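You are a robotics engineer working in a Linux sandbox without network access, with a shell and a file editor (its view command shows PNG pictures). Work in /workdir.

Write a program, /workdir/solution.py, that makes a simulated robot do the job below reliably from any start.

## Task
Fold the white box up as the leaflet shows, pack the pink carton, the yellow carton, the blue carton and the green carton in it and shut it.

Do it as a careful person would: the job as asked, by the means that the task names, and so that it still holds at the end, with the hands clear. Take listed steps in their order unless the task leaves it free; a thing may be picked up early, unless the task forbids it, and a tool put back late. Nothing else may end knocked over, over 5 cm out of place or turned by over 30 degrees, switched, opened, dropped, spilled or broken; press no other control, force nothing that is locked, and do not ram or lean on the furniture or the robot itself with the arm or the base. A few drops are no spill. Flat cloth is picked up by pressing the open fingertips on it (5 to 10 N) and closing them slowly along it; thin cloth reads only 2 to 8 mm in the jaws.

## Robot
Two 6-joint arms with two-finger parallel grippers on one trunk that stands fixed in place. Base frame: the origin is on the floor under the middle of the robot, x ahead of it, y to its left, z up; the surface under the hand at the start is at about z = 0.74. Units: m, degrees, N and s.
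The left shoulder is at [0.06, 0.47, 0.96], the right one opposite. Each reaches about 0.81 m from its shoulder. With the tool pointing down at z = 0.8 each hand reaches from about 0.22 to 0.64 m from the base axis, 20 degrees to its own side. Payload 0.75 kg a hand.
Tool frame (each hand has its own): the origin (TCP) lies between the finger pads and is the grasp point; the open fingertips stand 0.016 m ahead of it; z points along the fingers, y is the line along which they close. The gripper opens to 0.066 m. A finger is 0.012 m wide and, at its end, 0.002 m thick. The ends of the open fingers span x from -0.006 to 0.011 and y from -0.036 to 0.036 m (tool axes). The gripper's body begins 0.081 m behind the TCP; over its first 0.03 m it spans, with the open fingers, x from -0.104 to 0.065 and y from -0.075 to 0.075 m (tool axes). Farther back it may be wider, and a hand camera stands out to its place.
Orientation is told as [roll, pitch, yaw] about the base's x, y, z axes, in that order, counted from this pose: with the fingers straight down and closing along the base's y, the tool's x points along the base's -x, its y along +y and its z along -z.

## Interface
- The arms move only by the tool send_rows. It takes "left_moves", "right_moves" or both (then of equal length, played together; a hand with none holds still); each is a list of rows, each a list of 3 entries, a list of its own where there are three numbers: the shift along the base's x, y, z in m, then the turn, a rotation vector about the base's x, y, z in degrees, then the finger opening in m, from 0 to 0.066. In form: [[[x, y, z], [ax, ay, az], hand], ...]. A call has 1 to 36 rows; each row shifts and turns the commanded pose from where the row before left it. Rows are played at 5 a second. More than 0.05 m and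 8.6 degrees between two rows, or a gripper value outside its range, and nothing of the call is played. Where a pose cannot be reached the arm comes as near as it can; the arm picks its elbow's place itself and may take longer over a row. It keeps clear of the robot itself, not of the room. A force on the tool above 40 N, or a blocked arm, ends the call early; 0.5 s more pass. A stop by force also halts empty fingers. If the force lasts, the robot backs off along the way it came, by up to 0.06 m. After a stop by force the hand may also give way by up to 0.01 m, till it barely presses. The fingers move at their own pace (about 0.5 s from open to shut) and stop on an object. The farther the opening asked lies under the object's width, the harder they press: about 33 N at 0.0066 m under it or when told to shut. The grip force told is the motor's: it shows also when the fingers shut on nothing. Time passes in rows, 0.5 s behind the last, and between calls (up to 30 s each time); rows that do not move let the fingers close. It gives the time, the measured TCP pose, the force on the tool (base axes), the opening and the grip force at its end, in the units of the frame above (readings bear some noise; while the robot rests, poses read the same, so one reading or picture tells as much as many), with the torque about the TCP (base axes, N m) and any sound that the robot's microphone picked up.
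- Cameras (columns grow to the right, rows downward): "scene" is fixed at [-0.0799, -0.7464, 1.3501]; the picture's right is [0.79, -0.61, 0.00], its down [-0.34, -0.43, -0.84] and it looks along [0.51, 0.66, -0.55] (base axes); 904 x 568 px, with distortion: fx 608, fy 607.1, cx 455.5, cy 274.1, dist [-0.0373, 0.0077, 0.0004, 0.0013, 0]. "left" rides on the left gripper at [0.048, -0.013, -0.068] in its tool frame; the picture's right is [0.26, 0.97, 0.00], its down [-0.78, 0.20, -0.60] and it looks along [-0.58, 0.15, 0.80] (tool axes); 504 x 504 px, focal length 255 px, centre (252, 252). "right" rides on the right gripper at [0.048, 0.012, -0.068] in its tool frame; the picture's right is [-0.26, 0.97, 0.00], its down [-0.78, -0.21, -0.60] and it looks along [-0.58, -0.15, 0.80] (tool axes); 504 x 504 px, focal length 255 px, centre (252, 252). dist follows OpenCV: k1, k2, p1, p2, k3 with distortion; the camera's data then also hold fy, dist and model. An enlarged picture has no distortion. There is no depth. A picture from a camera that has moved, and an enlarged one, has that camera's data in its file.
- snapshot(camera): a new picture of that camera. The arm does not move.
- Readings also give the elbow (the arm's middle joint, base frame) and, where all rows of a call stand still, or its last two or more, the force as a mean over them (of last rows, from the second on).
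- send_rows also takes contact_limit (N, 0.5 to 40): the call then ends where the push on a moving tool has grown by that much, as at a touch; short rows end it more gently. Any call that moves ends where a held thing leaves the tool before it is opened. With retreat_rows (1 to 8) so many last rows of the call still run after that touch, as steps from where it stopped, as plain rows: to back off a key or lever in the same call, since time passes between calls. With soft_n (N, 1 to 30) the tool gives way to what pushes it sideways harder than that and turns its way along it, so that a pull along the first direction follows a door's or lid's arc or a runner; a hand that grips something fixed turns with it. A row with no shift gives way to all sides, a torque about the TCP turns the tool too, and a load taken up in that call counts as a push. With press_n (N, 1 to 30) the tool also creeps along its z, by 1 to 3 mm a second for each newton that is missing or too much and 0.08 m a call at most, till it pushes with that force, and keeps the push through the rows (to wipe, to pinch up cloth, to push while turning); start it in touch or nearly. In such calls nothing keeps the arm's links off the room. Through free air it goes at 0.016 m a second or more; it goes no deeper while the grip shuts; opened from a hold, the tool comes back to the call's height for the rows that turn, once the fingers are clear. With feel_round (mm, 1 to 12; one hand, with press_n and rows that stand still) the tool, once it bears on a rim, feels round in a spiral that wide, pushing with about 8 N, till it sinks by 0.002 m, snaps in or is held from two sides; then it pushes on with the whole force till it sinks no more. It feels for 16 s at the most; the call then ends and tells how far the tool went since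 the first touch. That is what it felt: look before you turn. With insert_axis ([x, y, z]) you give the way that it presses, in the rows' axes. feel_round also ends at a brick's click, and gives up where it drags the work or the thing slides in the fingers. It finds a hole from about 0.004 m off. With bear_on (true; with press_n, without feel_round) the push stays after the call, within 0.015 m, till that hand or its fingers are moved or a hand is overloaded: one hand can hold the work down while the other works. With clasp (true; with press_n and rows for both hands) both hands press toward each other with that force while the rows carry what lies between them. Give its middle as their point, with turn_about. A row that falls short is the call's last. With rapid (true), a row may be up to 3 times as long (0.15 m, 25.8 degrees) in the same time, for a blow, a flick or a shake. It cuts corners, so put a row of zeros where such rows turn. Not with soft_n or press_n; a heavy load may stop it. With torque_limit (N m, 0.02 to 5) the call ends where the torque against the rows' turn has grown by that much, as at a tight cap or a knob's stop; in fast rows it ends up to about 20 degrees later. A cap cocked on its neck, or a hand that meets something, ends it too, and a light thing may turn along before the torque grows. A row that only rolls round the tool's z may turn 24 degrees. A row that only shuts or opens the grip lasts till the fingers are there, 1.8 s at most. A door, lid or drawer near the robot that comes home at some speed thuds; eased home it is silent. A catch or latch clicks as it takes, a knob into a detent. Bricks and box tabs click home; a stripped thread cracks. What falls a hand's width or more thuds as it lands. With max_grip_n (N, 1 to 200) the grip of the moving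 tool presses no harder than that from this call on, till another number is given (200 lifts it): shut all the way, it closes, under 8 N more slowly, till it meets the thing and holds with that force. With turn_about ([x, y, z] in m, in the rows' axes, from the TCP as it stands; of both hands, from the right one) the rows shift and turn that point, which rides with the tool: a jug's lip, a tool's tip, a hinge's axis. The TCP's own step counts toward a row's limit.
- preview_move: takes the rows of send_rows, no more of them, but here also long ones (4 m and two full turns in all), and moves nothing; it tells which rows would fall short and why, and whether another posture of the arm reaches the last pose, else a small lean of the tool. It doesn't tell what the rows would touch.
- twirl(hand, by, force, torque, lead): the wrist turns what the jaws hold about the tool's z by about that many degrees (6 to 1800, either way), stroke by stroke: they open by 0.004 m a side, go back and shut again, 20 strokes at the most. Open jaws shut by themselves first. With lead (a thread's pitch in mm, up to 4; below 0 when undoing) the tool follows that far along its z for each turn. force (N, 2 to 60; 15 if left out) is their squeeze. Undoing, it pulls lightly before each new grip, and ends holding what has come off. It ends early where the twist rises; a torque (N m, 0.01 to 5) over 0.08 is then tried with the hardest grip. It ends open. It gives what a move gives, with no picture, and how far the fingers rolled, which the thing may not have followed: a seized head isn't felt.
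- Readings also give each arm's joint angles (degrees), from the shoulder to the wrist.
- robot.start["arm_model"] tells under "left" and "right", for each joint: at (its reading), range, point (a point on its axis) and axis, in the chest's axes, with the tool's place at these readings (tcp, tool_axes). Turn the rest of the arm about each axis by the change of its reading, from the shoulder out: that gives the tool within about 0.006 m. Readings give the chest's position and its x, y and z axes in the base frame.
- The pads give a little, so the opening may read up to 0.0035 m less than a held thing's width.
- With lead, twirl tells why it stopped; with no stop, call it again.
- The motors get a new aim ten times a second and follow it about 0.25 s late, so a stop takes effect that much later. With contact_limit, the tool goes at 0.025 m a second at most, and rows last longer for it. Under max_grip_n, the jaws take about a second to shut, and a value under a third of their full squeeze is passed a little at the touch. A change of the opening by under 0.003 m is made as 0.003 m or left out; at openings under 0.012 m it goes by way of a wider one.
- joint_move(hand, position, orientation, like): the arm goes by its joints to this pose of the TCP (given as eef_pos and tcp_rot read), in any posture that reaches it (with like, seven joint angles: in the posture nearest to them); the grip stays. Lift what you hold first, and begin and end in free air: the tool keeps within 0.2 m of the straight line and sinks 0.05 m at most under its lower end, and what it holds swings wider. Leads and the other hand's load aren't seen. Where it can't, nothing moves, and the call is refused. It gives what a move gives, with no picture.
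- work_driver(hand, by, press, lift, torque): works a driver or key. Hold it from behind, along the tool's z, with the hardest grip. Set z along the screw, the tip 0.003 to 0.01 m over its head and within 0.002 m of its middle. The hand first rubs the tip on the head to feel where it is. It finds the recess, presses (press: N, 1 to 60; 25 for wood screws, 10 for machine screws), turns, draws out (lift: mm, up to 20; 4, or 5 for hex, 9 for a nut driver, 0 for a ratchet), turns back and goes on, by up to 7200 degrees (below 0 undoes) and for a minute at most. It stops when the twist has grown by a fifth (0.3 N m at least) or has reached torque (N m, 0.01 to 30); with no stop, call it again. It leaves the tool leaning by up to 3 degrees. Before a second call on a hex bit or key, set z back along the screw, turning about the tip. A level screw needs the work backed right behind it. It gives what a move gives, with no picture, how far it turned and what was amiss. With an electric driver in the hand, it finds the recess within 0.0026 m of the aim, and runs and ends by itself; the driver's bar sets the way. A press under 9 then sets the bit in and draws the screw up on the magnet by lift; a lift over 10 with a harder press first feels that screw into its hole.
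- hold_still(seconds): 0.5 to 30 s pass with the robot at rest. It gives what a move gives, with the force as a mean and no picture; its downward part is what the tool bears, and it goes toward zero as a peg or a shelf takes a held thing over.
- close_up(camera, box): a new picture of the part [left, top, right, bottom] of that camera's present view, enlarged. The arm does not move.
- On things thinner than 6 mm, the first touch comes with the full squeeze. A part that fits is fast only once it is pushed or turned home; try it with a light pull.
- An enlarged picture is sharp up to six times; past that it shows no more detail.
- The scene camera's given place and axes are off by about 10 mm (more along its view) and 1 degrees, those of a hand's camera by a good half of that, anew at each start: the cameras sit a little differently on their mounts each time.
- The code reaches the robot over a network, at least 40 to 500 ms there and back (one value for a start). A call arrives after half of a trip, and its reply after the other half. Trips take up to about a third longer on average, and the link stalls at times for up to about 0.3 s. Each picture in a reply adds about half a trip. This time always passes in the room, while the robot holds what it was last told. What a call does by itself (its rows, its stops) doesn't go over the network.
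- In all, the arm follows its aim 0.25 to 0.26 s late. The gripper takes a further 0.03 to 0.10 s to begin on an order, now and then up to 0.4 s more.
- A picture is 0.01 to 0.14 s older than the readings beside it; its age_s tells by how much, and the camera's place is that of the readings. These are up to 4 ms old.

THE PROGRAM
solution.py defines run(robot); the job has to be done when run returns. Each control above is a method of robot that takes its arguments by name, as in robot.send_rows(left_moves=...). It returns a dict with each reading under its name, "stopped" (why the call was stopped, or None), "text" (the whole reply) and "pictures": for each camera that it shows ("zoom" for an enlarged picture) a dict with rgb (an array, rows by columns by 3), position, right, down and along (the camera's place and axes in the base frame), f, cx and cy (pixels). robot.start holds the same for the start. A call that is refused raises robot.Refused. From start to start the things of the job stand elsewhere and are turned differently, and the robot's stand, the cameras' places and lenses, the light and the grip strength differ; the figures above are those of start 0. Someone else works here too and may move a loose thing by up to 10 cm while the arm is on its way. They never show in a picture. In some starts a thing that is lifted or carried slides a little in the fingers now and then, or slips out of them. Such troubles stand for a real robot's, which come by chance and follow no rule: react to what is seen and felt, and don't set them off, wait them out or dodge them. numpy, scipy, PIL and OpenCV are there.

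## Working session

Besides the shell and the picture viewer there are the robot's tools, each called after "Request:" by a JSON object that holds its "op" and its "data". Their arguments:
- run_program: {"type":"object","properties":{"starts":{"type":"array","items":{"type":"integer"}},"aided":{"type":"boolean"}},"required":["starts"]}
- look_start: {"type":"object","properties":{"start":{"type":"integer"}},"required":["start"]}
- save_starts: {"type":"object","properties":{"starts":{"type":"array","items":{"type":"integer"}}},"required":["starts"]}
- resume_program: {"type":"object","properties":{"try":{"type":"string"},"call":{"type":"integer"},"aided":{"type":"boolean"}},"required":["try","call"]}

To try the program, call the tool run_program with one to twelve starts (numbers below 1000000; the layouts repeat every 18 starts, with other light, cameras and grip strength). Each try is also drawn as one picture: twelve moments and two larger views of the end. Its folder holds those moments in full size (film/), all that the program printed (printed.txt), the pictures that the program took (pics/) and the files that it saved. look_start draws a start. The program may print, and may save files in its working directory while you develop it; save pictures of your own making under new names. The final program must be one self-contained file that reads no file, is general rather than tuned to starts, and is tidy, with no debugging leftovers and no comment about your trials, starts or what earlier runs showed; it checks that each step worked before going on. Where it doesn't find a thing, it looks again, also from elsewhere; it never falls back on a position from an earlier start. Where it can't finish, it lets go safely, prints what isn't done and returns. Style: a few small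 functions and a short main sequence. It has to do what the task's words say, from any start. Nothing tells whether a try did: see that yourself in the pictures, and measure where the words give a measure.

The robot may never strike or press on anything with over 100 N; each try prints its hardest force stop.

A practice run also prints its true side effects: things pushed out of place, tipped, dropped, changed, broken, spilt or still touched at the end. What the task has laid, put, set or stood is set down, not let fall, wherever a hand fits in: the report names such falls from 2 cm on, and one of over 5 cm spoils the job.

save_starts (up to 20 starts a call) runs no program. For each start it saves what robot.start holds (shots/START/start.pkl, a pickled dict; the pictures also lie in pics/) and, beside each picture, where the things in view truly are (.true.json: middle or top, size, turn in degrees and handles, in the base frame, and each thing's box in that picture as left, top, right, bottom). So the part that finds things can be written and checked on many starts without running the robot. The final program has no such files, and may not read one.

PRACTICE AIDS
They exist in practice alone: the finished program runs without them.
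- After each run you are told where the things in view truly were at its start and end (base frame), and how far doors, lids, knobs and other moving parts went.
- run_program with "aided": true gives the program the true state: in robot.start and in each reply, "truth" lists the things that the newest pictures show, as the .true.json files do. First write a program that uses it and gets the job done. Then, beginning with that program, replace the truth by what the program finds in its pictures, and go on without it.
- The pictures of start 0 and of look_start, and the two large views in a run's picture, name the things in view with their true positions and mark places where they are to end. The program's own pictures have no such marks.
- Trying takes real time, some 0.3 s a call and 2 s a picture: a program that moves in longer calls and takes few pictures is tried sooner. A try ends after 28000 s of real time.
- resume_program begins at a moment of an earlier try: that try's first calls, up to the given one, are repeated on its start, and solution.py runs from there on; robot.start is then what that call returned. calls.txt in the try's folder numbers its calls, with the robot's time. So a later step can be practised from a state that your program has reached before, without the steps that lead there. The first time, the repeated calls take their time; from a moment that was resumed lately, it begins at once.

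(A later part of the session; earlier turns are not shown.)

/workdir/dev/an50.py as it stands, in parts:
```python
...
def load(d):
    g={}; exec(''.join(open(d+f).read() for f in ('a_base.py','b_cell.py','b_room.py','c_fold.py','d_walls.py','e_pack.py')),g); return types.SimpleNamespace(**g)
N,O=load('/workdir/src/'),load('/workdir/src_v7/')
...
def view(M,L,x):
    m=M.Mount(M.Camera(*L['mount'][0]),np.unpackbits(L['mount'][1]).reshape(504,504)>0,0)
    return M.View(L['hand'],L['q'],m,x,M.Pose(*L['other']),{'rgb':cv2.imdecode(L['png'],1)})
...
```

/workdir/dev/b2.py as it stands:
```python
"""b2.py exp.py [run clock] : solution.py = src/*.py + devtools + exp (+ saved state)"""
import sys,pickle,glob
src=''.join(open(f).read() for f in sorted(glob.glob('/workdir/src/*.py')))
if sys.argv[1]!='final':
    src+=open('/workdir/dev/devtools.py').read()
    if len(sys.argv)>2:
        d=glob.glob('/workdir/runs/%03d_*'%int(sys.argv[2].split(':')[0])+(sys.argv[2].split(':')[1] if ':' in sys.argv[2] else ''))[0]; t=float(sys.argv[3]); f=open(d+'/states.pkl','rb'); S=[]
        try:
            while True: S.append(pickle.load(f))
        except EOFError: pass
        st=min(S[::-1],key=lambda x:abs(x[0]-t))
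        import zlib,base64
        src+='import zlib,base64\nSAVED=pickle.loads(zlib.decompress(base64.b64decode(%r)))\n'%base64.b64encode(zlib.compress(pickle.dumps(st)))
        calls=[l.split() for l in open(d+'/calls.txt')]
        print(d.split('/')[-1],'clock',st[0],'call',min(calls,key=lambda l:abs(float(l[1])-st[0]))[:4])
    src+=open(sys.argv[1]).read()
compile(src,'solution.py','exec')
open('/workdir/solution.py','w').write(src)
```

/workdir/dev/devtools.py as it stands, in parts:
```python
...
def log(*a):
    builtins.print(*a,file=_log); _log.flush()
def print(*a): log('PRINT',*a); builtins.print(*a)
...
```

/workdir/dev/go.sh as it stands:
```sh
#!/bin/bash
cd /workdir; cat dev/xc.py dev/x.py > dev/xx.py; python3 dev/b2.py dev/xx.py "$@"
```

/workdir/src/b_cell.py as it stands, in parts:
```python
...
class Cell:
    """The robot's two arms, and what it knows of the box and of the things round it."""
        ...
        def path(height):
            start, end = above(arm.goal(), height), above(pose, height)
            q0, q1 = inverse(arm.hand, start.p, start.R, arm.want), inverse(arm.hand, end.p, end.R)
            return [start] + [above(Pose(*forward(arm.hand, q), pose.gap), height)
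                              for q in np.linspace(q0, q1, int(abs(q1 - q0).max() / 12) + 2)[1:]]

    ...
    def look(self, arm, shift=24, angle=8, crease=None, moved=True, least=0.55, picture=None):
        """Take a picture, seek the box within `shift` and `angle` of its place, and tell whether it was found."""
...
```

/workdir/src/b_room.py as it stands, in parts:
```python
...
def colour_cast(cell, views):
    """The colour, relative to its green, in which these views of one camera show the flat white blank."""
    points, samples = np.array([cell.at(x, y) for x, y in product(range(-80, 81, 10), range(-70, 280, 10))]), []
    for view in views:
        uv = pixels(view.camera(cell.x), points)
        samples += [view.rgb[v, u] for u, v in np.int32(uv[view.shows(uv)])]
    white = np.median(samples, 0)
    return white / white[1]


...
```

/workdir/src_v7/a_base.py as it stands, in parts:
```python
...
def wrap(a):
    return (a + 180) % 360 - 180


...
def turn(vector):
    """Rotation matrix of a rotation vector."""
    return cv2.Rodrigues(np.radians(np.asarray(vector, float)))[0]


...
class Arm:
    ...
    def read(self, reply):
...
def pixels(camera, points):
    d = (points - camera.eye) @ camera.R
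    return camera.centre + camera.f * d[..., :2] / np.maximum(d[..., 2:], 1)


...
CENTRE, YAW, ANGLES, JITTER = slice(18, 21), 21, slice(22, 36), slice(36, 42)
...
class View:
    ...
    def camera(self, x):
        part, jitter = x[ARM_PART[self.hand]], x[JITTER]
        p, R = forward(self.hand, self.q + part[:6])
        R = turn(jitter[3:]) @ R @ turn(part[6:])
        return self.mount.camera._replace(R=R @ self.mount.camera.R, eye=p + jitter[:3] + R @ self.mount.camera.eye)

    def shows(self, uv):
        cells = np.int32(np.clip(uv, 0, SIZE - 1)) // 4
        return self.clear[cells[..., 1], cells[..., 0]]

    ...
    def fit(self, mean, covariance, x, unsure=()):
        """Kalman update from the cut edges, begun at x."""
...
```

```bash
cd /workdir && export OMP_NUM_THREADS=1 OPENBLAS_NUM_THREADS=1 && grep -n "casts" src/*.py | head -20 && cat > /tmp/sh.py <<'EOF'
import cv2,numpy as np
rows=[]
for h in ('right','left'):
    ims=[cv2.resize(cv2.imread(f'shots/{s}/pics/000_{h}.png'),(168,168),interpolation=cv2.INTER_AREA) for s in range(1000,1020)]
    rows+=[np.hstack(ims[:10]),np.hstack(ims[10:])]
cv2.imwrite('pics/s.png',np.vstack(rows))
for s in range(1000,1020):
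    o=[]
    for h in ('right','left'):
        im=cv2.imread(f'shots/{s}/pics/000_{h}.png').astype(float); m=np.median(im.reshape(-1,3),0); g=im[...,1]
        noise=np.median(abs(g-cv2.blur(g,(3,3))))
        lap=np.percentile(abs(cv2.Laplacian(cv2.GaussianBlur(g,(0,0),.6),-1)),99.5)
        o.append('%s u%.2f v%.2f g%3.0f p99 %3.0f n%.2f e%.0f'%(h[0],np.log(m[2]/m[1]),np.log(m[0]/m[1]),m[1],np.percentile(g,99),noise,lap))
    print(s,*o,sep=' | ')
EOF
python3 /tmp/sh.py
```

```text
src/b_cell.py:15:        self.mounts, self.casts = {}, {}  # of the hands' cameras
src/b_room.py:47:            coloured |= shown & list(carton_colours(rgb, cell.casts[view.hand]).values())
src/b_room.py:105:                cell.casts[arm.hand] = colour_cast(cell, views)
src/e_pack.py:35:    camera, mask = view.camera(cell.x), carton_colours(view.rgb, cell.casts[view.hand])[colour] & view.mount.clear
src/f_lid.py:119:    return sum((mask & inside).sum() > 450 for mask in carton_colours(view.rgb, cell.casts[view.hand]).values()) > 1
1000 | r u0.12 v-0.18 g178 p99 251 n0.67 e42 | l u0.13 v-0.22 g139 p99 254 n1.00 e76
1001 | r u0.08 v-0.11 g206 p99 243 n0.67 e108 | l u0.10 v-0.18 g136 p99 255 n0.67 e28
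1002 | r u0.10 v-0.15 g164 p99 217 n0.89 e101 | l u0.21 v-0.26 g122 p99 214 n1.00 e59
1003 | r u0.05 v-0.12 g172 p99 217 n1.56 e66 | l u0.09 v-0.19 g125 p99 239 n0.67 e95
1004 | r u0.15 v-0.16 g138 p99 222 n0.78 e52 | l u0.13 v-0.22 g120 p99 249 n0.67 e59
1005 | r u0.13 v-0.26 g127 p99 217 n1.33 e122 | l u0.12 v-0.22 g128 p99 249 n1.11 e45
1006 | r u0.11 v-0.20 g116 p99 238 n1.44 e118 | l u0.16 v-0.26 g119 p99 229 n0.56 e74
1007 | r u0.08 v-0.13 g217 p99 255 n0.33 e85 | l u0.11 v-0.20 g152 p99 255 n0.44 e54
1008 | r u0.16 v-0.21 g114 p99 238 n1.56 e60 | l u0.16 v-0.21 g113 p99 222 n0.56 e76
1009 | r u0.13 v-0.22 g148 p99 220 n1.00 e73 | l u0.15 v-0.22 g132 p99 247 n1.00 e45
1010 | r u0.16 v-0.21 g140 p99 214 n0.67 e74 | l u0.19 v-0.23 g117 p99 229 n0.56 e42
1011 | r u0.18 v-0.18 g 92 p99 197 n0.67 e49 | l u0.11 v-0.17 g128 p99 254 n0.89 e44
1012 | r u0.15 v-0.18 g119 p99 250 n1.00 e81 | l u0.14 v-0.17 g143 p99 255 n0.44 e87
1013 | r u0.05 v-0.13 g207 p99 255 n0.67 e87 | l u0.15 v-0.21 g140 p99 252 n0.78 e59
1014 | r u0.09 v-0.11 g120 p99 244 n1.11 e90 | l u0.13 v-0.20 g128 p99 251 n0.56 e37
1015 | r u0.09 v-0.22 g154 p99 224 n1.00 e48 | l u0.15 v-0.27 g106 p99 218 n0.67 e43
1016 | r u0.16 v-0.34 g135 p99 244 n0.78 e96 | l u0.16 v-0.31 g115 p99 225 n0.56 e73
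1017 | r u0.14 v-0.24 g122 p99 238 n1.22 e98 | l u0.17 v-0.25 g127 p99 255 n0.78 e68
1018 | r u0.14 v-0.20 g164 p99 240 n1.11 e59 | l u0.13 v-0.21 g114 p99 215 n1.11 e51
1019 | r u0.01 v-0.13 g228 p99 255 n0.89 e121 | l u0.16 v-0.25 g123 p99 202 n0.56 e48
```

View /workdir/pics/s.png

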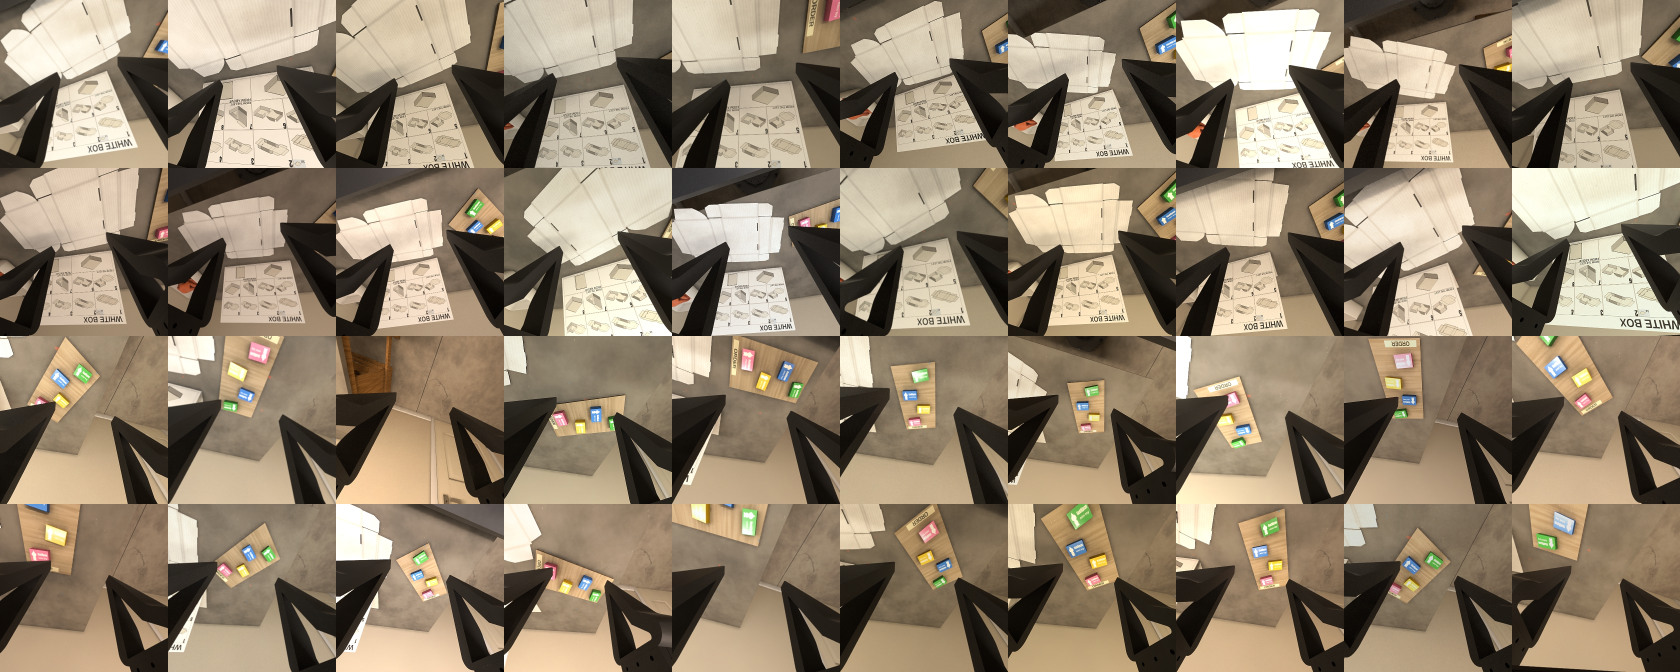

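```bash
cd /workdir && export OMP_NUM_THREADS=1 OPENBLAS_NUM_THREADS=1 && cat > /tmp/c2.py <<'EOF'
import sys,pickle,cv2,numpy as np,glob,os,types
exec(open('dev/an50.py').read().split('tot=[]')[0])
for d in ('runs/084_start18','runs/081_start4','runs/084_start25','runs/084_start24','runs/083_start26','runs/080_start16'):
    Ls=[pickle.load(open(p,'rb')) for p in sorted(glob.glob(d+'/look*.pkl'))[:20]]
    for h in ('left','right'):
        cal=[L for L in Ls if L['hand']==h and 'after' in L][:5][-4:]
        x=cal[-1]['after']; pts=np.array([x[N.CENTRE]+N.turn(N.Z*x[N.YAW])@(a,b,0) for a in range(-80,81,10) for b in range(-70,280,10)]); S=[]
        for L in cal:
            v=view(N,L,x); uv=N.pixels(v.camera(x),pts); S+=[v.rgb[b,a] for a,b in np.int32(uv[v.shows(uv)])]
        S=np.array(S,float); S=S[S.sum(1).argsort()]
        print(d[5:],h[0],len(S),*['%3.0f %.2f %.2f |'%(c[1],c[0]/c[1],c[2]/c[1]) for c in (p.mean(0) for p in np.array_split(S,6))])
EOF
python3 /tmp/c2.py
```

```text
084_start18 l 1214 225 1.07 0.90 | 242 1.05 0.91 | 248 1.03 0.91 | 253 1.01 0.93 | 255 1.00 0.97 | 255 1.00 0.99 |
084_start18 r 756 202 1.09 0.89 | 222 1.07 0.90 | 230 1.06 0.91 | 235 1.05 0.91 | 245 1.03 0.91 | 254 1.00 0.92 |
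081_start4 l 1732 222 1.05 0.88 | 250 1.02 0.89 | 254 1.00 0.90 | 255 1.00 0.93 | 254 1.00 0.97 | 255 1.00 1.00 |
081_start4 r 831 190 1.08 0.88 | 204 1.07 0.89 | 212 1.07 0.88 | 218 1.08 0.88 | 226 1.07 0.88 | 240 1.05 0.89 |
084_start25 l 1798 188 1.07 0.92 | 211 1.06 0.92 | 220 1.06 0.92 | 227 1.06 0.92 | 235 1.06 0.93 | 247 1.03 0.93 |
084_start25 r 1385 166 1.05 0.91 | 181 1.04 0.91 | 189 1.03 0.92 | 195 1.03 0.92 | 202 1.03 0.92 | 210 1.03 0.93 |
084_start24 l 1539 188 1.08 0.91 | 202 1.08 0.91 | 207 1.08 0.91 | 213 1.07 0.91 | 217 1.07 0.92 | 222 1.07 0.92 |
084_start24 r 576 210 1.05 0.88 | 227 1.04 0.88 | 235 1.04 0.88 | 241 1.03 0.89 | 249 1.02 0.89 | 254 1.00 0.91 |
083_start26 l 1808 181 1.11 0.86 | 199 1.11 0.86 | 208 1.10 0.86 | 216 1.10 0.86 | 240 1.05 0.86 | 254 1.00 0.89 |
083_start26 r 1527 185 0.80 1.04 | 202 0.80 1.04 | 210 0.80 1.04 | 217 0.80 1.04 | 225 0.79 1.05 | 236 0.79 1.05 |
080_start16 l 1421 188 1.09 0.90 | 202 1.09 0.90 | 210 1.08 0.90 | 230 1.06 0.90 | 255 1.00 0.92 | 255 1.00 0.97 |
080_start16 r 1382 154 1.13 0.88 | 167 1.13 0.88 | 179 1.13 0.88 | 193 1.13 0.87 | 206 1.12 0.88 | 228 1.10 0.88 |
```

```bash
cd /workdir && export OMP_NUM_THREADS=1 OPENBLAS_NUM_THREADS=1 && python3 - <<'EOF'
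import sys; sys.path.insert(0,'dev'); from sub import *
sub('src/b_room.py','white = np.median(samples, 0)','white = np.percentile(samples, 8, 0)  # the brighter parts may be overexposed')
EOF
python3 dev/an50.py 'runs/08[34]_start*' | tail -11 | sed 's/np.int64//g' &
cat > dev/an51.py <<'EOF'
import sys,pickle,cv2,numpy as np,glob,os,json,time
exec(''.join(open('/workdir/src/'+f).read() for f in ('a_base.py','b_cell.py')))
np.set_printoptions(precision=1,suppress=True)
class R:
    def hold_still(s,seconds): return s.start
for s in map(int,sys.argv[1:]):
    r=R(); r.start=pickle.load(open(f'shots/{s}/start.pkl','rb')); c=Cell(r); P=r.start['pictures']; t0=time.time()
    c.view(c.left,P['left']); ok=c.look(c.right,160,180,picture=P['right'])
    T=[t for t in json.load(open(f'shots/{s}/pics/000_scene.true.json')) if t['name']=='white box']
    print(s,s%18,ok,'%.2f'%c.fit.share,c.fit.x[18:20]-np.array(T[0]['centre'][:2])*1e3 if T else None,'%.0f'%wrap(c.fit.x[YAW]-T[0]['yaw']),'mounts %.1f %.1f'%(c.mounts['left'].misfit,c.mounts['right'].misfit),'%.0fs'%(time.time()-t0))
EOF
python3 dev/an51.py $(seq 1000 1019) 2>&1 | tail -22; wait
```

```text
Traceback (most recent call last):
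  File "/workdir/dev/an51.py", line 9, in <module>
    T=[t for t in json.load(open(f'shots/{s}/pics/000_scene.true.json')) if t['name']=='white box']
                                                                            ~^^^^^^^^
TypeError: string indices must be integers, not 'str'
083_start34 [1.06 1.   0.92] 23 good old 18 new 18
084_start18 [1.07 1.   0.9 ] 20 good old 20 new 19
084_start23 [1.1  1.   0.91] 38 good old 30 new 36
084_start24 [1.08 1.   0.91] 26 good old 23 new 23
084_start25 [1.07 1.   0.92] 19 good old 18 new 18
084_start29 [1.09 1.   0.87] 20 good old 19 new 19
084_start30 [1.11 1.   0.88] 19 good old 15 new 17
0 77 [((76), (77), array([ 4.92,  7.74, 11.05])), ((76), (77), array([ 4.91,  7.77, 11.2 ]))]
1 95 [((69), (91), array([ 6.04,  9.12, 12.9 ])), ((78), (95), array([ 6.26,  9.07, 12.92]))]
2 57 [((53), (57), array([ 5.74,  9.  , 14.51])), ((55), (57), array([ 5.59,  9.26, 14.43]))]
3 51 [((43), (51), array([ 5.42, 10.95, 15.07])), ((44), (51), array([ 5.5 , 10.83, 14.88]))]
```

```bash
cd /workdir && export OMP_NUM_THREADS=1 OPENBLAS_NUM_THREADS=1 && head -c 400 shots/1000/pics/000_scene.true.json; echo; python3 - <<'EOF'
import json
d=json.load(open('/workdir/shots/1000/pics/000_scene.true.json')); print(d.keys())
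k=[k for k,v in d.items() if isinstance(v,list)][0]
s=open('/workdir/dev/an51.py').read().replace("000_scene.true.json'))","000_scene.true.json'))[%r]"%k); open('/workdir/dev/an51.py','w').write(s)
EOF
python3 dev/an51.py $(seq 1000 1009) 2>&1 | tail -12 > /tmp/a.txt & python3 dev/an51.py $(seq 1010 1019) 2>&1 | tail -12 > /tmp/b.txt; wait; cat /tmp/a.txt /tmp/b.txt
```

```text
{"time_s": 0.0, "things": [{"name": "white box", "centre": [0.31, -0.148, 0.741], "size": [0.193, 0.163, 0.003], "yaw": -166.0, "tilt": 0, "foot_top_z": [0.74, 0.743], "box": [429, 227, 609, 348]}, {"name": "pink carton", "centre": [0.562, 0.124, 0.76], "size": [0.056, 0.038, 0.022], "yaw": 68.0, "tilt": 0, "foot_top_z": [0.749, 0.771], "box": [216, 278, 269, 322]}, {"name": "white box inside", "t
dict_keys(['time_s', 'things'])
1000 10 True 0.95 [-2.   8.2] 1 mounts 1.5 0.6 2s
1001 11 True 0.94 [ 0.5 -3.8] -6 mounts 0.8 2.9 2s
1002 12 True 0.95 [8.3 2.4] 3 mounts 0.7 0.3 2s
1003 13 True 0.95 [1.7 1.9] -0 mounts 1.5 3.6 2s
1004 14 True 0.94 [-6.3  2.8] -5 mounts 0.9 0.8 2s
1005 15 True 0.96 [1.5 2.9] 2 mounts 2.1 0.6 2s
1006 16 True 0.95 [14.5  2.8] 4 mounts 0.5 1.1 2s
1007 17 True 0.97 [6.3 1.7] 4 mounts 1.0 0.4 2s
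1008 0 True 0.95 [-6.1  3.8] -0 mounts 1.0 0.6 2s
1009 1 True 0.95 [ 9.3 -9.3] 1 mounts 0.6 0.6 2s
1010 2 True 0.95 [ 5.8 -3.3] 0 mounts 1.1 1.4 2s
1011 3 True 0.95 [-5.3  5.2] 1 mounts 1.3 0.7 1s
1012 4 True 0.95 [1.4 3.9] 1 mounts 0.9 1.0 2s
1013 5 True 0.96 [-3.2  3.1] 1 mounts 0.4 1.1 2s
1014 6 True 0.96 [-3.7  9.8] 0 mounts 0.8 0.8 2s
1015 7 True 0.92 [ 2.6 -5.5] -0 mounts 0.6 2.0 2s
1016 8 True 0.96 [-9.2 -0.3] -3 mounts 0.7 0.6 2s
1017 9 True 0.93 [-0.2  3.6] -0 mounts 0.5 0.4 2s
1018 10 True 0.92 [-1.8  6. ] 3 mounts 0.6 1.9 2s
1019 11 True 0.94 [ 2.5 -3.8] -5 mounts 0.7 6.3 2s
```

```bash
cd /workdir && export OMP_NUM_THREADS=1 OPENBLAS_NUM_THREADS=1 && dev/go.sh && python3 dev/mock.py 3 2>&1 | tail -8; tail -5 /tmp/mock/3/log.txt | cut -c1-200; grep -c . /tmp/mock/3/log.txt; grep -n "felt\|PRINT" /tmp/mock/3/log.txt | head -8 | cut -c1-200
```

```text
calls 341 sim 799.5000000000343 real 42.57361912727356
over   t761 o [ 92.2 116. ] i [ 91.1 114.3] l -55 F [ 0  0 24] g 2/0 
h31/100 t768 o [140.1 106. ] i [ 86.2 109.2] l 3 F [ 0  0 24] g 54/0 
h12/112 t774 o [142.1  57.6] i [89.4 76. ] l 19 F [ 0  0 24] g 56/0 
shut   t778 o [158.4  69.5] i [94.6 52.6] l -15 F [ 0  0 24] g 66/0 
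ajar -78.46808950795717 173.85988493509893
94
35:felt   t425 o [-9.8 40.7] i [-37.7  77.7] l 53 F [ 0  0 24] g 46/0 
```

Request:
{"op": "run_program", "data": {"starts": [27,33,46,50,19,52], "aided": true}}

```text
start 27: the program ran to its end; ended at 1204 s after 629 calls; force stops 0; side effects: none; picture: runs/086_start27/film.png
truly, at the start (base frame, m): white box middle [0.271, -0.125, 0.741], turned 163.0 degrees; pink carton middle [0.517, 0.299, 0.76], turned 118.0 degrees; white box inside top [0.27, -0.127, 0.743], turned 163.0 degrees; yellow carton middle [0.435, 0.317, 0.76], turned 108.0 degrees; blue carton middle [0.393, 0.243, 0.76], turned 111.0 degrees; green carton middle [0.311, 0.261, 0.76], turned 121.0 degrees; order board middle [0.423, 0.284, 0.744], turned 114.0 degrees; white box front wall middle [0.302, -0.022, 0.741], turned to -0.0 degrees (shut 90.0, open 0.0); white box wall top middle [0.31, 0.007, 0.741], turned to -0.0 degrees (shut 90.0, open 0.0); white box left front ear middle [0.419, -0.058, 0.741], turned to -0.0 degrees (shut 90.0, open 0.0); white box inner wall middle [0.319, 0.035, 0.741], turned to -0.0 degrees (shut 90.0, open 0.0); white box left side middle [0.388, -0.161, 0.741], turned to 0.0 degrees (shut 90.0, open 0.0); white box back wall middle [0.239, -0.229, 0.741], turned to -0.0 degrees (shut 90.0, open 0.0); white box left back ear middle [0.357, -0.264, 0.741], turned to 0.0 degrees (shut 90.0, open 0.0); box leaflet middle [0.598, -0.224, 0.873], turned -85.0 degrees; white box lid middle [0.21, -0.328, 0.741], turned to -0.0 degrees (shut 90.0, open 0.0)
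truly, at the end (base frame, m): white box middle [0.329, -0.111, 0.741], turned -179.0 degrees; pink carton middle [0.364, -0.146, 0.754], turned -90.0 degrees; white box inside top [0.329, -0.113, 0.743], turned -179.0 degrees; yellow carton middle [0.285, -0.147, 0.754], turned -90.0 degrees; blue carton middle [0.365, -0.079, 0.754], turned -89.0 degrees; green carton middle [0.286, -0.085, 0.754], turned 90.0 degrees; order board middle [0.423, 0.284, 0.744], turned 114.0 degrees; white box back wall middle [0.33, -0.194, 0.768], turned to 87.7 degrees (shut 90.0, open 0.0); white box right back ear middle [0.262, -0.19, 0.768], turned to 89.5 degrees (shut 90.0, open 0.0); white box left back ear middle [0.397, -0.189, 0.768], turned to 89.5 degrees (shut 90.0, open 0.0); white box lid middle [0.329, -0.118, 0.793], turned to 93.7 degrees (shut 90.0, open 0.0); white box right lid wing middle [0.239, -0.116, 0.772], turned to 96.8 degrees (shut 90.0, open 0.0); white box wall top middle [0.328, -0.032, 0.795], turned to 90.2 degrees (shut 90.0, open 0.0); white box right side middle [0.232, -0.112, 0.768], turned to 89.6 degrees (shut 90.0, open 0.0); white box front wall middle [0.328, -0.029, 0.768], turned to 89.5 degrees (shut 90.0, open 0.0); box leaflet middle [0.617, -0.221, 0.873], turned -86.0 degrees
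truly, parts that move: white box front wall turns from 90 (shut) to 0 (open) degrees: -0 at the start, -2.2 to 90.7 on the way, 89.5 at the end; white box wall top turns from 90 (shut) to 0 (open) degrees: -0 at the start, -0.2 to 91.3 on the way, 90.2 at the end; white box left front ear turns from 90 (shut) to 0 (open) degrees: -0 at the start, -13 to 149.2 on the way, 90 at the end; white box inner wall turns from 90 (shut) to 0 (open) degrees: -0 at the start, -0 to 122.3 on the way, 89 at the end; white box left side turns from 90 (shut) to 0 (open) degrees: 0 at the start, 0 to 140.9 on the way, 89.6 at the end; white box back wall turns from 90 (shut) to 0 (open) degrees: -0 at the start, -1.3 to 90.5 on the way, 87.7 at the end; white box left back ear turns from 90 (shut) to 0 (open) degrees: 0 at the start, -12.9 to 151.7 on the way, 89.5 at the end; white box lid turns from 90 (shut) to 0 (open) degrees: -0 at the start, -0.7 to 93.7 on the way, 93.7 at the end

start 33: the program ran to its end; ended at 1344 s after 654 calls; force stops 0; side effects: none; picture: runs/086_start33/film.png
truly, at the start (base frame, m): white box middle [0.394, -0.181, 0.741], turned -177.0 degrees; pink carton middle [0.581, 0.221, 0.76], turned 115.0 degrees; white box inside top [0.394, -0.183, 0.743], turned -177.0 degrees; yellow carton middle [0.499, 0.244, 0.76], turned 105.0 degrees; blue carton middle [0.454, 0.173, 0.76], turned 108.0 degrees; green carton middle [0.372, 0.195, 0.76], turned 118.0 degrees; order board middle [0.486, 0.212, 0.744], turned 111.0 degrees; white box right front ear middle [0.266, -0.08, 0.741], turned to -0.0 degrees (shut 90.0, open 0.0); white box right side middle [0.271, -0.187, 0.741], turned to 0.0 degrees (shut 90.0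, open 0.0); white box front wall middle [0.388, -0.073, 0.741], turned to -0.0 degrees (shut 90.0, open 0.0); white box wall top middle [0.387, -0.043, 0.741], turned to -0.0 degrees (shut 90.0, open 0.0); white box inner wall middle [0.385, -0.014, 0.741], turned to -0.0 degrees (shut 90.0, open 0.0); white box right back ear middle [0.276, -0.295, 0.741], turned to 0.0 degrees (shut 90.0, open 0.0); white box back wall middle [0.399, -0.289, 0.741], turned to -0.0 degrees (shut 90.0, open 0.0); white box left front ear middle [0.511, -0.067, 0.741], turned to -0.0 degrees (shut 90.0, open 0.0); white box left side middle [0.517, -0.175, 0.741], turned to 0.0 degrees (shut 90.0, open 0.0)
truly, at the end (base frame, m): white box middle [0.329, -0.1, 0.741], turned 179.0 degrees; pink carton middle [0.368, -0.138, 0.754], turned 88.0 degrees; white box inside top [0.329, -0.102, 0.743], turned 179.0 degrees; yellow carton middle [0.286, -0.137, 0.754], turned -91.0 degrees; blue carton middle [0.368, -0.071, 0.754], turned -91.0 degrees; green carton middle [0.289, -0.068, 0.754], turned -92.0 degrees; order board middle [0.485, 0.212, 0.744], turned 111.0 degrees; white box back wall middle [0.327, -0.182, 0.768], turned to 89.4 degrees (shut 90.0, open 0.0); white box right back ear middle [0.26, -0.177, 0.768], turned to 89.6 degrees (shut 90.0, open 0.0); white box left back ear middle [0.394, -0.18, 0.768], turned to 89.6 degrees (shut 90.0, open 0.0); white box lid middle [0.329, -0.106, 0.791], turned to 93.0 degrees (shut 90.0, open 0.0); white box wall top middle [0.331, -0.022, 0.794], turned to 91.1 degrees (shut 90.0, open 0.0); white box front wall middle [0.331, -0.018, 0.768], turned to 89.5 degrees (shut 90.0, open 0.0); white box inner wall middle [0.331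, -0.025, 0.768], turned to 88.2 degrees (shut 90.0, open 0.0); white box right lid wing middle [0.24, -0.101, 0.771], turned to 98.6 degrees (shut 90.0, open 0.0); white box right side middle [0.232, -0.098, 0.768], turned to 89.5 degrees (shut 90.0, open 0.0)
truly, parts that move: white box right front ear turns from 90 (shut) to 0 (open) degrees: -0 at the start, -5.8 to 153.6 on the way, 89.6 at the end; white box right side turns from 90 (shut) to 0 (open) degrees: 0 at the start, 0 to 137.5 on the way, 89.5 at the end; white box front wall turns from 90 (shut) to 0 (open) degrees: -0 at the start, -1.7 to 94.3 on the way, 89.5 at the end; white box wall top turns from 90 (shut) to 0 (open) degrees: -0 at the start, -0.1 to 91.9 on the way, 91.1 at the end; white box inner wall turns from 90 (shut) to 0 (open) degrees: -0 at the start, -0 to 125.8 on the way, 88.2 at the end; white box right back ear turns from 90 (shut) to 0 (open) degrees: 0 at the start, -5.8 to 155.9 on the way, 89.6 at the end; white box back wall turns from 90 (shut) to 0 (open) degrees: -0 at the start, -1.9 to 89.6 on the way, 89.4 at the end; white box left front ear turns from 90 (shut) to 0 (open) degrees: -0 at the start, -5.6 to 150.2 on the way, 89.6 at the end

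start 46: the program ran to its end; ended at 1345 s after 694 calls; force stops 0; side effects: none; picture: runs/086_start46/film.png
truly, at the start (base frame, m): white box middle [0.31, -0.148, 0.741], turned -167.0 degrees; pink carton middle [0.562, 0.123, 0.76], turned 68.0 degrees; white box inside top [0.311, -0.149, 0.743], turned -167.0 degrees; yellow carton middle [0.523, 0.198, 0.76], turned 58.0 degrees; blue carton middle [0.44, 0.183, 0.76], turned 61.0 degrees; green carton middle [0.401, 0.258, 0.76], turned 71.0 degrees; white box front wall middle [0.285, -0.042, 0.741], turned to -0.0 degrees (shut 90.0, open 0.0); white box wall top middle [0.278, -0.013, 0.741], turned to -0.0 degrees (shut 90.0, open 0.0); white box inner wall middle [0.271, 0.015, 0.741], turned to -0.0 degrees (shut 90.0, open 0.0); order board middle [0.49, 0.186, 0.744], turned 64.0 degrees; white box left front ear middle [0.405, -0.014, 0.741], turned to -0.0 degrees (shut 90.0, open 0.0); white box right front ear middle [0.166, -0.072, 0.741], turned to -0.0 degrees (shut 90.0, open 0.0); white box left side middle [0.43, -0.119, 0.741], turned to 0.0 degrees (shut 90.0, open 0.0); white box right side middle [0.191, -0.176, 0.741], turned to 0.0 degrees (shut 90.0, open 0.0); white box back wall middle [0.336, -0.253, 0.741], turned to -0.0 degrees (shut 90.0, open 0.0); white box left back ear middle [0.455, -0.224, 0.741], turned to 0.0 degrees (shut 90.0, open 0.0)
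truly, at the end (base frame, m): white box middle [0.331, -0.115, 0.741], turned 180.0 degrees; pink carton middle [0.367, -0.157, 0.754], turned 76.0 degrees; white box inside top [0.331, -0.117, 0.743], turned 180.0 degrees; yellow carton middle [0.289, -0.151, 0.754], turned -91.0 degrees; blue carton middle [0.373, -0.088, 0.754], turned -90.0 degrees; green carton middle [0.29, -0.085, 0.754], turned -91.0 degrees; white box back wall middle [0.33, -0.197, 0.768], turned to 89.5 degrees (shut 90.0, open 0.0); white box right back ear middle [0.263, -0.193, 0.768], turned to 89.6 degrees (shut 90.0, open 0.0); order board middle [0.49, 0.186, 0.744], turned 64.0 degrees; white box left back ear middle [0.398, -0.194, 0.768], turned to 89.6 degrees (shut 90.0, open 0.0); white box lid middle [0.331, -0.121, 0.791], turned to 92.9 degrees (shut 90.0, open 0.0); white box right lid wing middle [0.241, -0.117, 0.771], turned to 95.7 degrees (shut 90.0, open 0.0); box leaflet middle [0.62, -0.242, 0.873], turned -83.0 degrees; white box right side middle [0.234, -0.114, 0.768], turned to 89.5 degrees (shut 90.0, open 0.0); white box wall top middle [0.331, -0.037, 0.794], turned to 91.6 degrees (shut 90.0, open 0.0); white box left side middle [0.428, -0.116, 0.768], turned to 89.5 degrees (shut 90.0, open 0.0)
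truly, parts that move: white box front wall turns from 90 (shut) to 0 (open) degrees: -0 at the start, -2 to 92.4 on the way, 89.5 at the end; white box wall top turns from 90 (shut) to 0 (open) degrees: -0 at the start, -0.1 to 92 on the way, 91.6 at the end; white box inner wall turns from 90 (shut) to 0 (open) degrees: -0 at the start, -0 to 124.7 on the way, 87.6 at the end; white box left front ear turns from 90 (shut) to 0 (open) degrees: -0 at the start, -14.9 to 147 on the way, 89.6 at the end; white box right front ear turns from 90 (shut) to 0 (open) degrees: -0 at the start, -10.6 to 155.3 on the way, 89.6 at the end; white box left side turns from 90 (shut) to 0 (open) degrees: 0 at the start, 0 to 141.9 on the way, 89.5 at the end; white box right side turns from 90 (shut) to 0 (open) degrees: 0 at the start, 0 to 139.8 on the way, 89.5 at the end; white box back wall turns from 90 (shut) to 0 (open) degrees: -0 at the start, -1.3 to 89.6 on the way, 89.5 at the end

start 50: the program ran to its end; ended at 1410 s after 670 calls; force stops 0; side effects: none; picture: runs/086_start50/film.png
truly, at the start (base frame, m): white box middle [0.281, -0.232, 0.741], turned 174.0 degrees; pink carton middle [0.298, 0.085, 0.76], turned 6.0 degrees; white box inside top [0.281, -0.234, 0.743], turned 174.0 degrees; yellow carton middle [0.346, 0.155, 0.76], turned -4.0 degrees; blue carton middle [0.294, 0.221, 0.76], turned -1.0 degrees; green carton middle [0.342, 0.291, 0.76], turned 9.0 degrees; white box wall top middle [0.296, -0.095, 0.741], turned to -0.0 degrees (shut 90.0, open 0.0); white box inner wall middle [0.299, -0.065, 0.741], turned to -0.0 degrees (shut 90.0, open 0.0); white box front wall middle [0.293, -0.124, 0.741], turned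 to -0.0 degrees (shut 90.0, open 0.0); white box left front ear middle [0.415, -0.138, 0.741], turned to -0.0 degrees (shut 90.0, open 0.0); white box left side middle [0.404, -0.245, 0.741], turned to 0.0 degrees (shut 90.0, open 0.0); box leaflet middle [0.595, -0.21, 0.873], turned -93.0 degrees; order board middle [0.32, 0.178, 0.744], turned 2.0 degrees; white box back wall middle [0.269, -0.34, 0.741], turned to -0.0 degrees (shut 90.0, open 0.0); white box left back ear middle [0.392, -0.352, 0.741], turned to 0.0 degrees (shut 90.0, open 0.0); white box lid middle [0.258, -0.442, 0.741], turned to 0.0 degrees (shut 90.0, open 0.0)
truly, at the end (base frame, m): white box middle [0.329, -0.114, 0.741], turned -180.0 degrees; pink carton middle [0.37, -0.147, 0.754], turned -91.0 degrees; white box inside top [0.329, -0.115, 0.743], turned -180.0 degrees; yellow carton middle [0.289, -0.151, 0.754], turned -91.0 degrees; blue carton middle [0.373, -0.082, 0.754], turned -90.0 degrees; green carton middle [0.29, -0.084, 0.754], turned -90.0 degrees; order board middle [0.32, 0.178, 0.744], turned 2.0 degrees; white box back wall middle [0.329, -0.195, 0.768], turned to 89.6 degrees (shut 90.0, open 0.0); white box right back ear middle [0.262, -0.192, 0.768], turned to 89.6 degrees (shut 90.0, open 0.0); white box left back ear middle [0.396, -0.192, 0.768], turned to 89.6 degrees (shut 90.0, open 0.0); white box lid middle [0.329, -0.119, 0.791], turned to 92.6 degrees (shut 90.0, open 0.0); white box right lid wing middle [0.24, -0.117, 0.771], turned to 98.3 degrees (shut 90.0, open 0.0); white box right side middle [0.232, -0.114, 0.768], turned to 89.5 degrees (shut 90.0, open 0.0); white box wall top middle [0.328, -0.035, 0.794], turned to 91.2 degrees (shut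 90.0, open 0.0); white box left side middle [0.425, -0.113, 0.768], turned to 89.5 degrees (shut 90.0, open 0.0); white box front wall middle [0.328, -0.032, 0.768], turned to 89.5 degrees (shut 90.0, open 0.0)
truly, parts that move: white box wall top turns from 90 (shut) to 0 (open) degrees: -0 at the start, -0.1 to 91.4 on the way, 91.2 at the end; white box inner wall turns from 90 (shut) to 0 (open) degrees: -0 at the start, -0 to 122.4 on the way, 88.1 at the end; white box front wall turns from 90 (shut) to 0 (open) degrees: -0 at the start, -2.3 to 93.5 on the way, 89.5 at the end; white box left front ear turns from 90 (shut) to 0 (open) degrees: -0 at the start, -9 to 152.9 on the way, 89.6 at the end; white box left side turns from 90 (shut) to 0 (open) degrees: 0 at the start, 0 to 139 on the way, 89.5 at the end; white box back wall turns from 90 (shut) to 0 (open) degrees: -0 at the start, -1.4 to 89.7 on the way, 89.6 at the end; white box left back ear turns from 90 (shut) to 0 (open) degrees: 0 at the start, -9 to 153.9 on the way, 89.6 at the end; white box lid turns from 90 (shut) to 0 (open) degrees: 0 at the start, -0.7 to 92.6 on the way, 92.6 at the end

start 19: the program ran to its end; ended at 1350 s after 655 calls; force stops 0; side effects: none; picture: runs/086_start19/film.png
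truly, at the start (base frame, m): white box middle [0.271, -0.13, 0.741], turned 179.0 degrees; pink carton middle [0.499, 0.279, 0.76], turned 140.0 degrees; white box inside top [0.271, -0.132, 0.743], turned 179.0 degrees; yellow carton middle [0.416, 0.265, 0.76], turned 130.0 degrees; blue carton middle [0.404, 0.181, 0.76], turned 133.0 degrees; green carton middle [0.321, 0.168, 0.76], turned 143.0 degrees; white box left front ear middle [0.395, -0.024, 0.741], turned to -0.0 degrees (shut 90.0, open 0.0); white box front wall middle [0.272, -0.022, 0.741], turned to -0.0 degrees (shut 90.0, open 0.0); white box wall top middle [0.273, 0.008, 0.741], turned to -0.0 degrees (shut 90.0, open 0.0); white box inner wall middle [0.273, 0.037, 0.741], turned to -0.0 degrees (shut 90.0, open 0.0); white box left side middle [0.394, -0.131, 0.741], turned to 0.0 degrees (shut 90.0, open 0.0); order board middle [0.417, 0.23, 0.744], turned 136.0 degrees; white box left back ear middle [0.393, -0.239, 0.741], turned to 0.0 degrees (shut 90.0, open 0.0); white box back wall middle [0.27, -0.238, 0.741], turned to -0.0 degrees (shut 90.0, open 0.0); box leaflet middle [0.599, -0.216, 0.873], turned -89.0 degrees; white box left lid wing middle [0.382, -0.346, 0.741], turned to 0.0 degrees (shut 90.0, open 0.0)
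truly, at the end (base frame, m): white box middle [0.327, -0.116, 0.741], turned 178.0 degrees; pink carton middle [0.365, -0.156, 0.754], turned 88.0 degrees; white box inside top [0.327, -0.118, 0.743], turned 178.0 degrees; yellow carton middle [0.284, -0.153, 0.754], turned -92.0 degrees; blue carton middle [0.368, -0.09, 0.754], turned 88.0 degrees; green carton middle [0.286, -0.087, 0.754], turned 88.0 degrees; order board middle [0.417, 0.23, 0.744], turned 136.0 degrees; white box back wall middle [0.324, -0.199, 0.768], turned to 88.8 degrees (shut 90.0, open 0.0); white box right back ear middle [0.257, -0.193, 0.768], turned to 89.5 degrees (shut 90.0, open 0.0); white box left back ear middle [0.392, -0.197, 0.768], turned to 89.5 degrees (shut 90.0, open 0.0); white box lid middle [0.327, -0.123, 0.791], turned to 93.5 degrees (shut 90.0, open 0.0); white box right lid wing middle [0.238, -0.117, 0.771], turned to 98.0 degrees (shut 90.0, open 0.0); white box right side middle [0.23, -0.113, 0.768], turned to 89.6 degrees (shut 90.0, open 0.0); white box left side middle [0.423, -0.119, 0.768], turned to 89.6 degrees (shut 90.0, open 0.0); white box wall top middle [0.329, -0.038, 0.795], turned to 90.5 degrees (shut 90.0, open 0.0); white box front wall middle [0.329, -0.035, 0.768], turned to 89.5 degrees (shut 90.0, open 0.0)
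truly, parts that move: white box left front ear turns from 90 (shut) to 0 (open) degrees: -0 at the start, -6.1 to 149.9 on the way, 89.6 at the end; white box front wall turns from 90 (shut) to 0 (open) degrees: -0 at the start, -2.5 to 93.6 on the way, 89.5 at the end; white box wall top turns from 90 (shut) to 0 (open) degrees: -0 at the start, -0 to 90.9 on the way, 90.5 at the end; white box inner wall turns from 90 (shut) to 0 (open) degrees: -0 at the start, -0 to 125.9 on the way, 88.8 at the end; white box left side turns from 90 (shut) to 0 (open) degrees: 0 at the start, 0 to 137.6 on the way, 89.6 at the end; white box left back ear turns from 90 (shut) to 0 (open) degrees: 0 at the start, -6.1 to 154.7 on the way, 89.5 at the end; white box back wall turns from 90 (shut) to 0 (open) degrees: -0 at the start, -1.6 to 90.5 on the way, 88.8 at the end; white box left lid wing turns from 90 (shut) to 0 (open) degrees: 0 at the start, 0 to 172 on the way, 98.3 at the end

start 52: the program ran to its end; ended at 1233 s after 667 calls; force stops 0; side effects: none; picture: runs/086_start52/film.png
truly, at the start (base frame, m): white box middle [0.451, -0.237, 0.741], turned 158.0 degrees; pink carton middle [0.585, 0.194, 0.76], turned 113.0 degrees; white box inside top [0.451, -0.239, 0.743], turned 158.0 degrees; yellow carton middle [0.505, 0.219, 0.76], turned 103.0 degrees; blue carton middle [0.457, 0.149, 0.76], turned 106.0 degrees; green carton middle [0.376, 0.175, 0.76], turned 116.0 degrees; order board middle [0.49, 0.187, 0.744], turned 109.0 degrees; white box right front ear middle [0.377, -0.092, 0.741], turned to -0.0 degrees (shut 90.0, open 0.0); white box right side middle [0.337, -0.192, 0.741], turned to 0.0 degrees (shut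 90.0, open 0.0); white box front wall middle [0.492, -0.137, 0.741], turned to -0.0 degrees (shut 90.0, open 0.0); white box wall top middle [0.503, -0.109, 0.741], turned to -0.0 degrees (shut 90.0, open 0.0); white box inner wall middle [0.514, -0.082, 0.741], turned to -0.0 degrees (shut 90.0, open 0.0); white box right back ear middle [0.297, -0.292, 0.741], turned to 0.0 degrees (shut 90.0, open 0.0); white box back wall middle [0.411, -0.338, 0.741], turned to -0.0 degrees (shut 90.0, open 0.0); white box left front ear middle [0.605, -0.183, 0.741], turned to -0.0 degrees (shut 90.0, open 0.0); white box left side middle [0.566, -0.283, 0.741], turned to 0.0 degrees (shut 90.0, open 0.0)
truly, at the end (base frame, m): white box middle [0.381, -0.157, 0.741], turned 173.0 degrees; pink carton middle [0.412, -0.201, 0.754], turned 83.0 degrees; white box inside top [0.38, -0.159, 0.743], turned 173.0 degrees; yellow carton middle [0.333, -0.186, 0.754], turned -97.0 degrees; blue carton middle [0.422, -0.133, 0.754], turned -97.0 degrees; green carton middle [0.342, -0.121, 0.754], turned -97.0 degrees; white box back wall middle [0.37, -0.239, 0.768], turned to 88.3 degrees (shut 90.0, open 0.0); white box right back ear middle [0.304, -0.227, 0.768], turned to 89.5 degrees (shut 90.0, open 0.0); order board middle [0.49, 0.187, 0.744], turned 109.0 degrees; white box lid middle [0.38, -0.164, 0.792], turned to 93.8 degrees (shut 90.0, open 0.0); white box right side middle [0.285, -0.145, 0.768], turned to 89.5 degrees (shut 90.0, open 0.0); white box left side middle [0.477, -0.17, 0.768], turned to 89.5 degrees (shut 90.0, open 0.0); white box wall top middle [0.391, -0.08, 0.794], turned to 90.7 degrees (shut 90.0, open 0.0); white box inner wall middle [0.39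, -0.083, 0.768], turned to 88.6 degrees (shut 90.0, open 0.0); white box front wall middle [0.391, -0.076, 0.768], turned to 89.5 degrees (shut 90.0, open 0.0)
truly, parts that move: white box right front ear turns from 90 (shut) to 0 (open) degrees: -0 at the start, -14.3 to 155.6 on the way, 89.6 at the end; white box right side turns from 90 (shut) to 0 (open) degrees: 0 at the start, 0 to 141.6 on the way, 89.5 at the end; white box front wall turns from 90 (shut) to 0 (open) degrees: -0 at the start, -1.7 to 92.8 on the way, 89.5 at the end; white box wall top turns from 90 (shut) to 0 (open) degrees: -0 at the start, -0.1 to 91.8 on the way, 90.7 at the end; white box inner wall turns from 90 (shut) to 0 (open) degrees: -0 at the start, -0 to 124 on the way, 88.6 at the end; white box right back ear turns from 90 (shut) to 0 (open) degrees: 0 at the start, -14.2 to 156.9 on the way, 89.5 at the end; white box back wall turns from 90 (shut) to 0 (open) degrees: -0 at the start, -1.3 to 90.5 on the way, 88.3 at the end; white box left front ear turns from 90 (shut) to 0 (open) degrees: -0 at the start, -5.6 to 151.6 on the way, 89.6 at the end
```

```bash
cd /workdir && cp -r src src_v8 && python3 dev/ev.py 086 | cut -c1-220 | head -70
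```

```text
===== 086_start19
NUDGE [ 510. -222.] 1. | ls@78 p =15 p =35 (held) sw107 =71 sw140 =80 | rs@191 S[390,-140,172] p =3 p =24 p =37 sw136 =77 sw138 =81 | lfe@353 S[340,-210,164] =88 | rfe@415 =89 | lbe@458 =89 | rbe@503 S[380,-180,180] =89 
===== 086_start27
NUDGE [ 514. -278.] 4. | ls@70 p =24 sw148 =73 sw145 =82 | rs@156 S[390,-120,172] p (held) =19 p =37 (held) sw93 =69 sw138 =79 | lfe@273 S[340,-150,156] =86 | rfe@332 =89 | lbe@372 =89 | rbe@415 S[390,-190,180] =90 | iw@
===== 086_start33
| ls@65 p (held) =21 p (held) =38 (held) sw126 =72 sw145 =79 | rs@174 S[400,-170,188] p (held) =23 p =39 sw150 =79 | lfe@274 S[330,-190,172] =88 | rfe@336 S[380,-170,172] =90 | lbe@392 =88 | rbe@436 S[410,-160,172] =88 |
===== 086_start46
NUDGE [ 520. -266.] 8. | ls@72 p =23 p (held) =41 sw145 =77 sw145 =84 | rs@180 S[370,-120,164] p =24 p =42 sw138 =77 sw140 =82 | lfe@302 S[330,-180,172] =87 | rfe@364 S[350,-160,164] =90 | lbe@421 =87 | rbe@465 S[390,-17
===== 086_start50
NUDGE [ 508. -206.] -3 | ls@79 (held) p =21 p =39 (held) sw139 =75 sw145 =82 | rs@192 S[380,-200,164] p =24 sw137 =74 sw139 =81 | lfe@306 S[350,-250,156] =90 | rfe@371 S[360,-200,172] =91 | lbe@432 =89 | rbe@477 S[400,-1
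===== 086_start52
| ls@54 p =3 p =26 sw145 =74 sw140 =80 | rs@159 p =23 p =38 sw141 =80 | lfe@235 S[380,-250,164] =88 | rfe@292 S[400,-220,180] =90 | lbe@346 =86 | rbe@386 =89 | iw@425 p =21(true 14) p =30 sw114 =62(true 56) | RAISE@493 S
```

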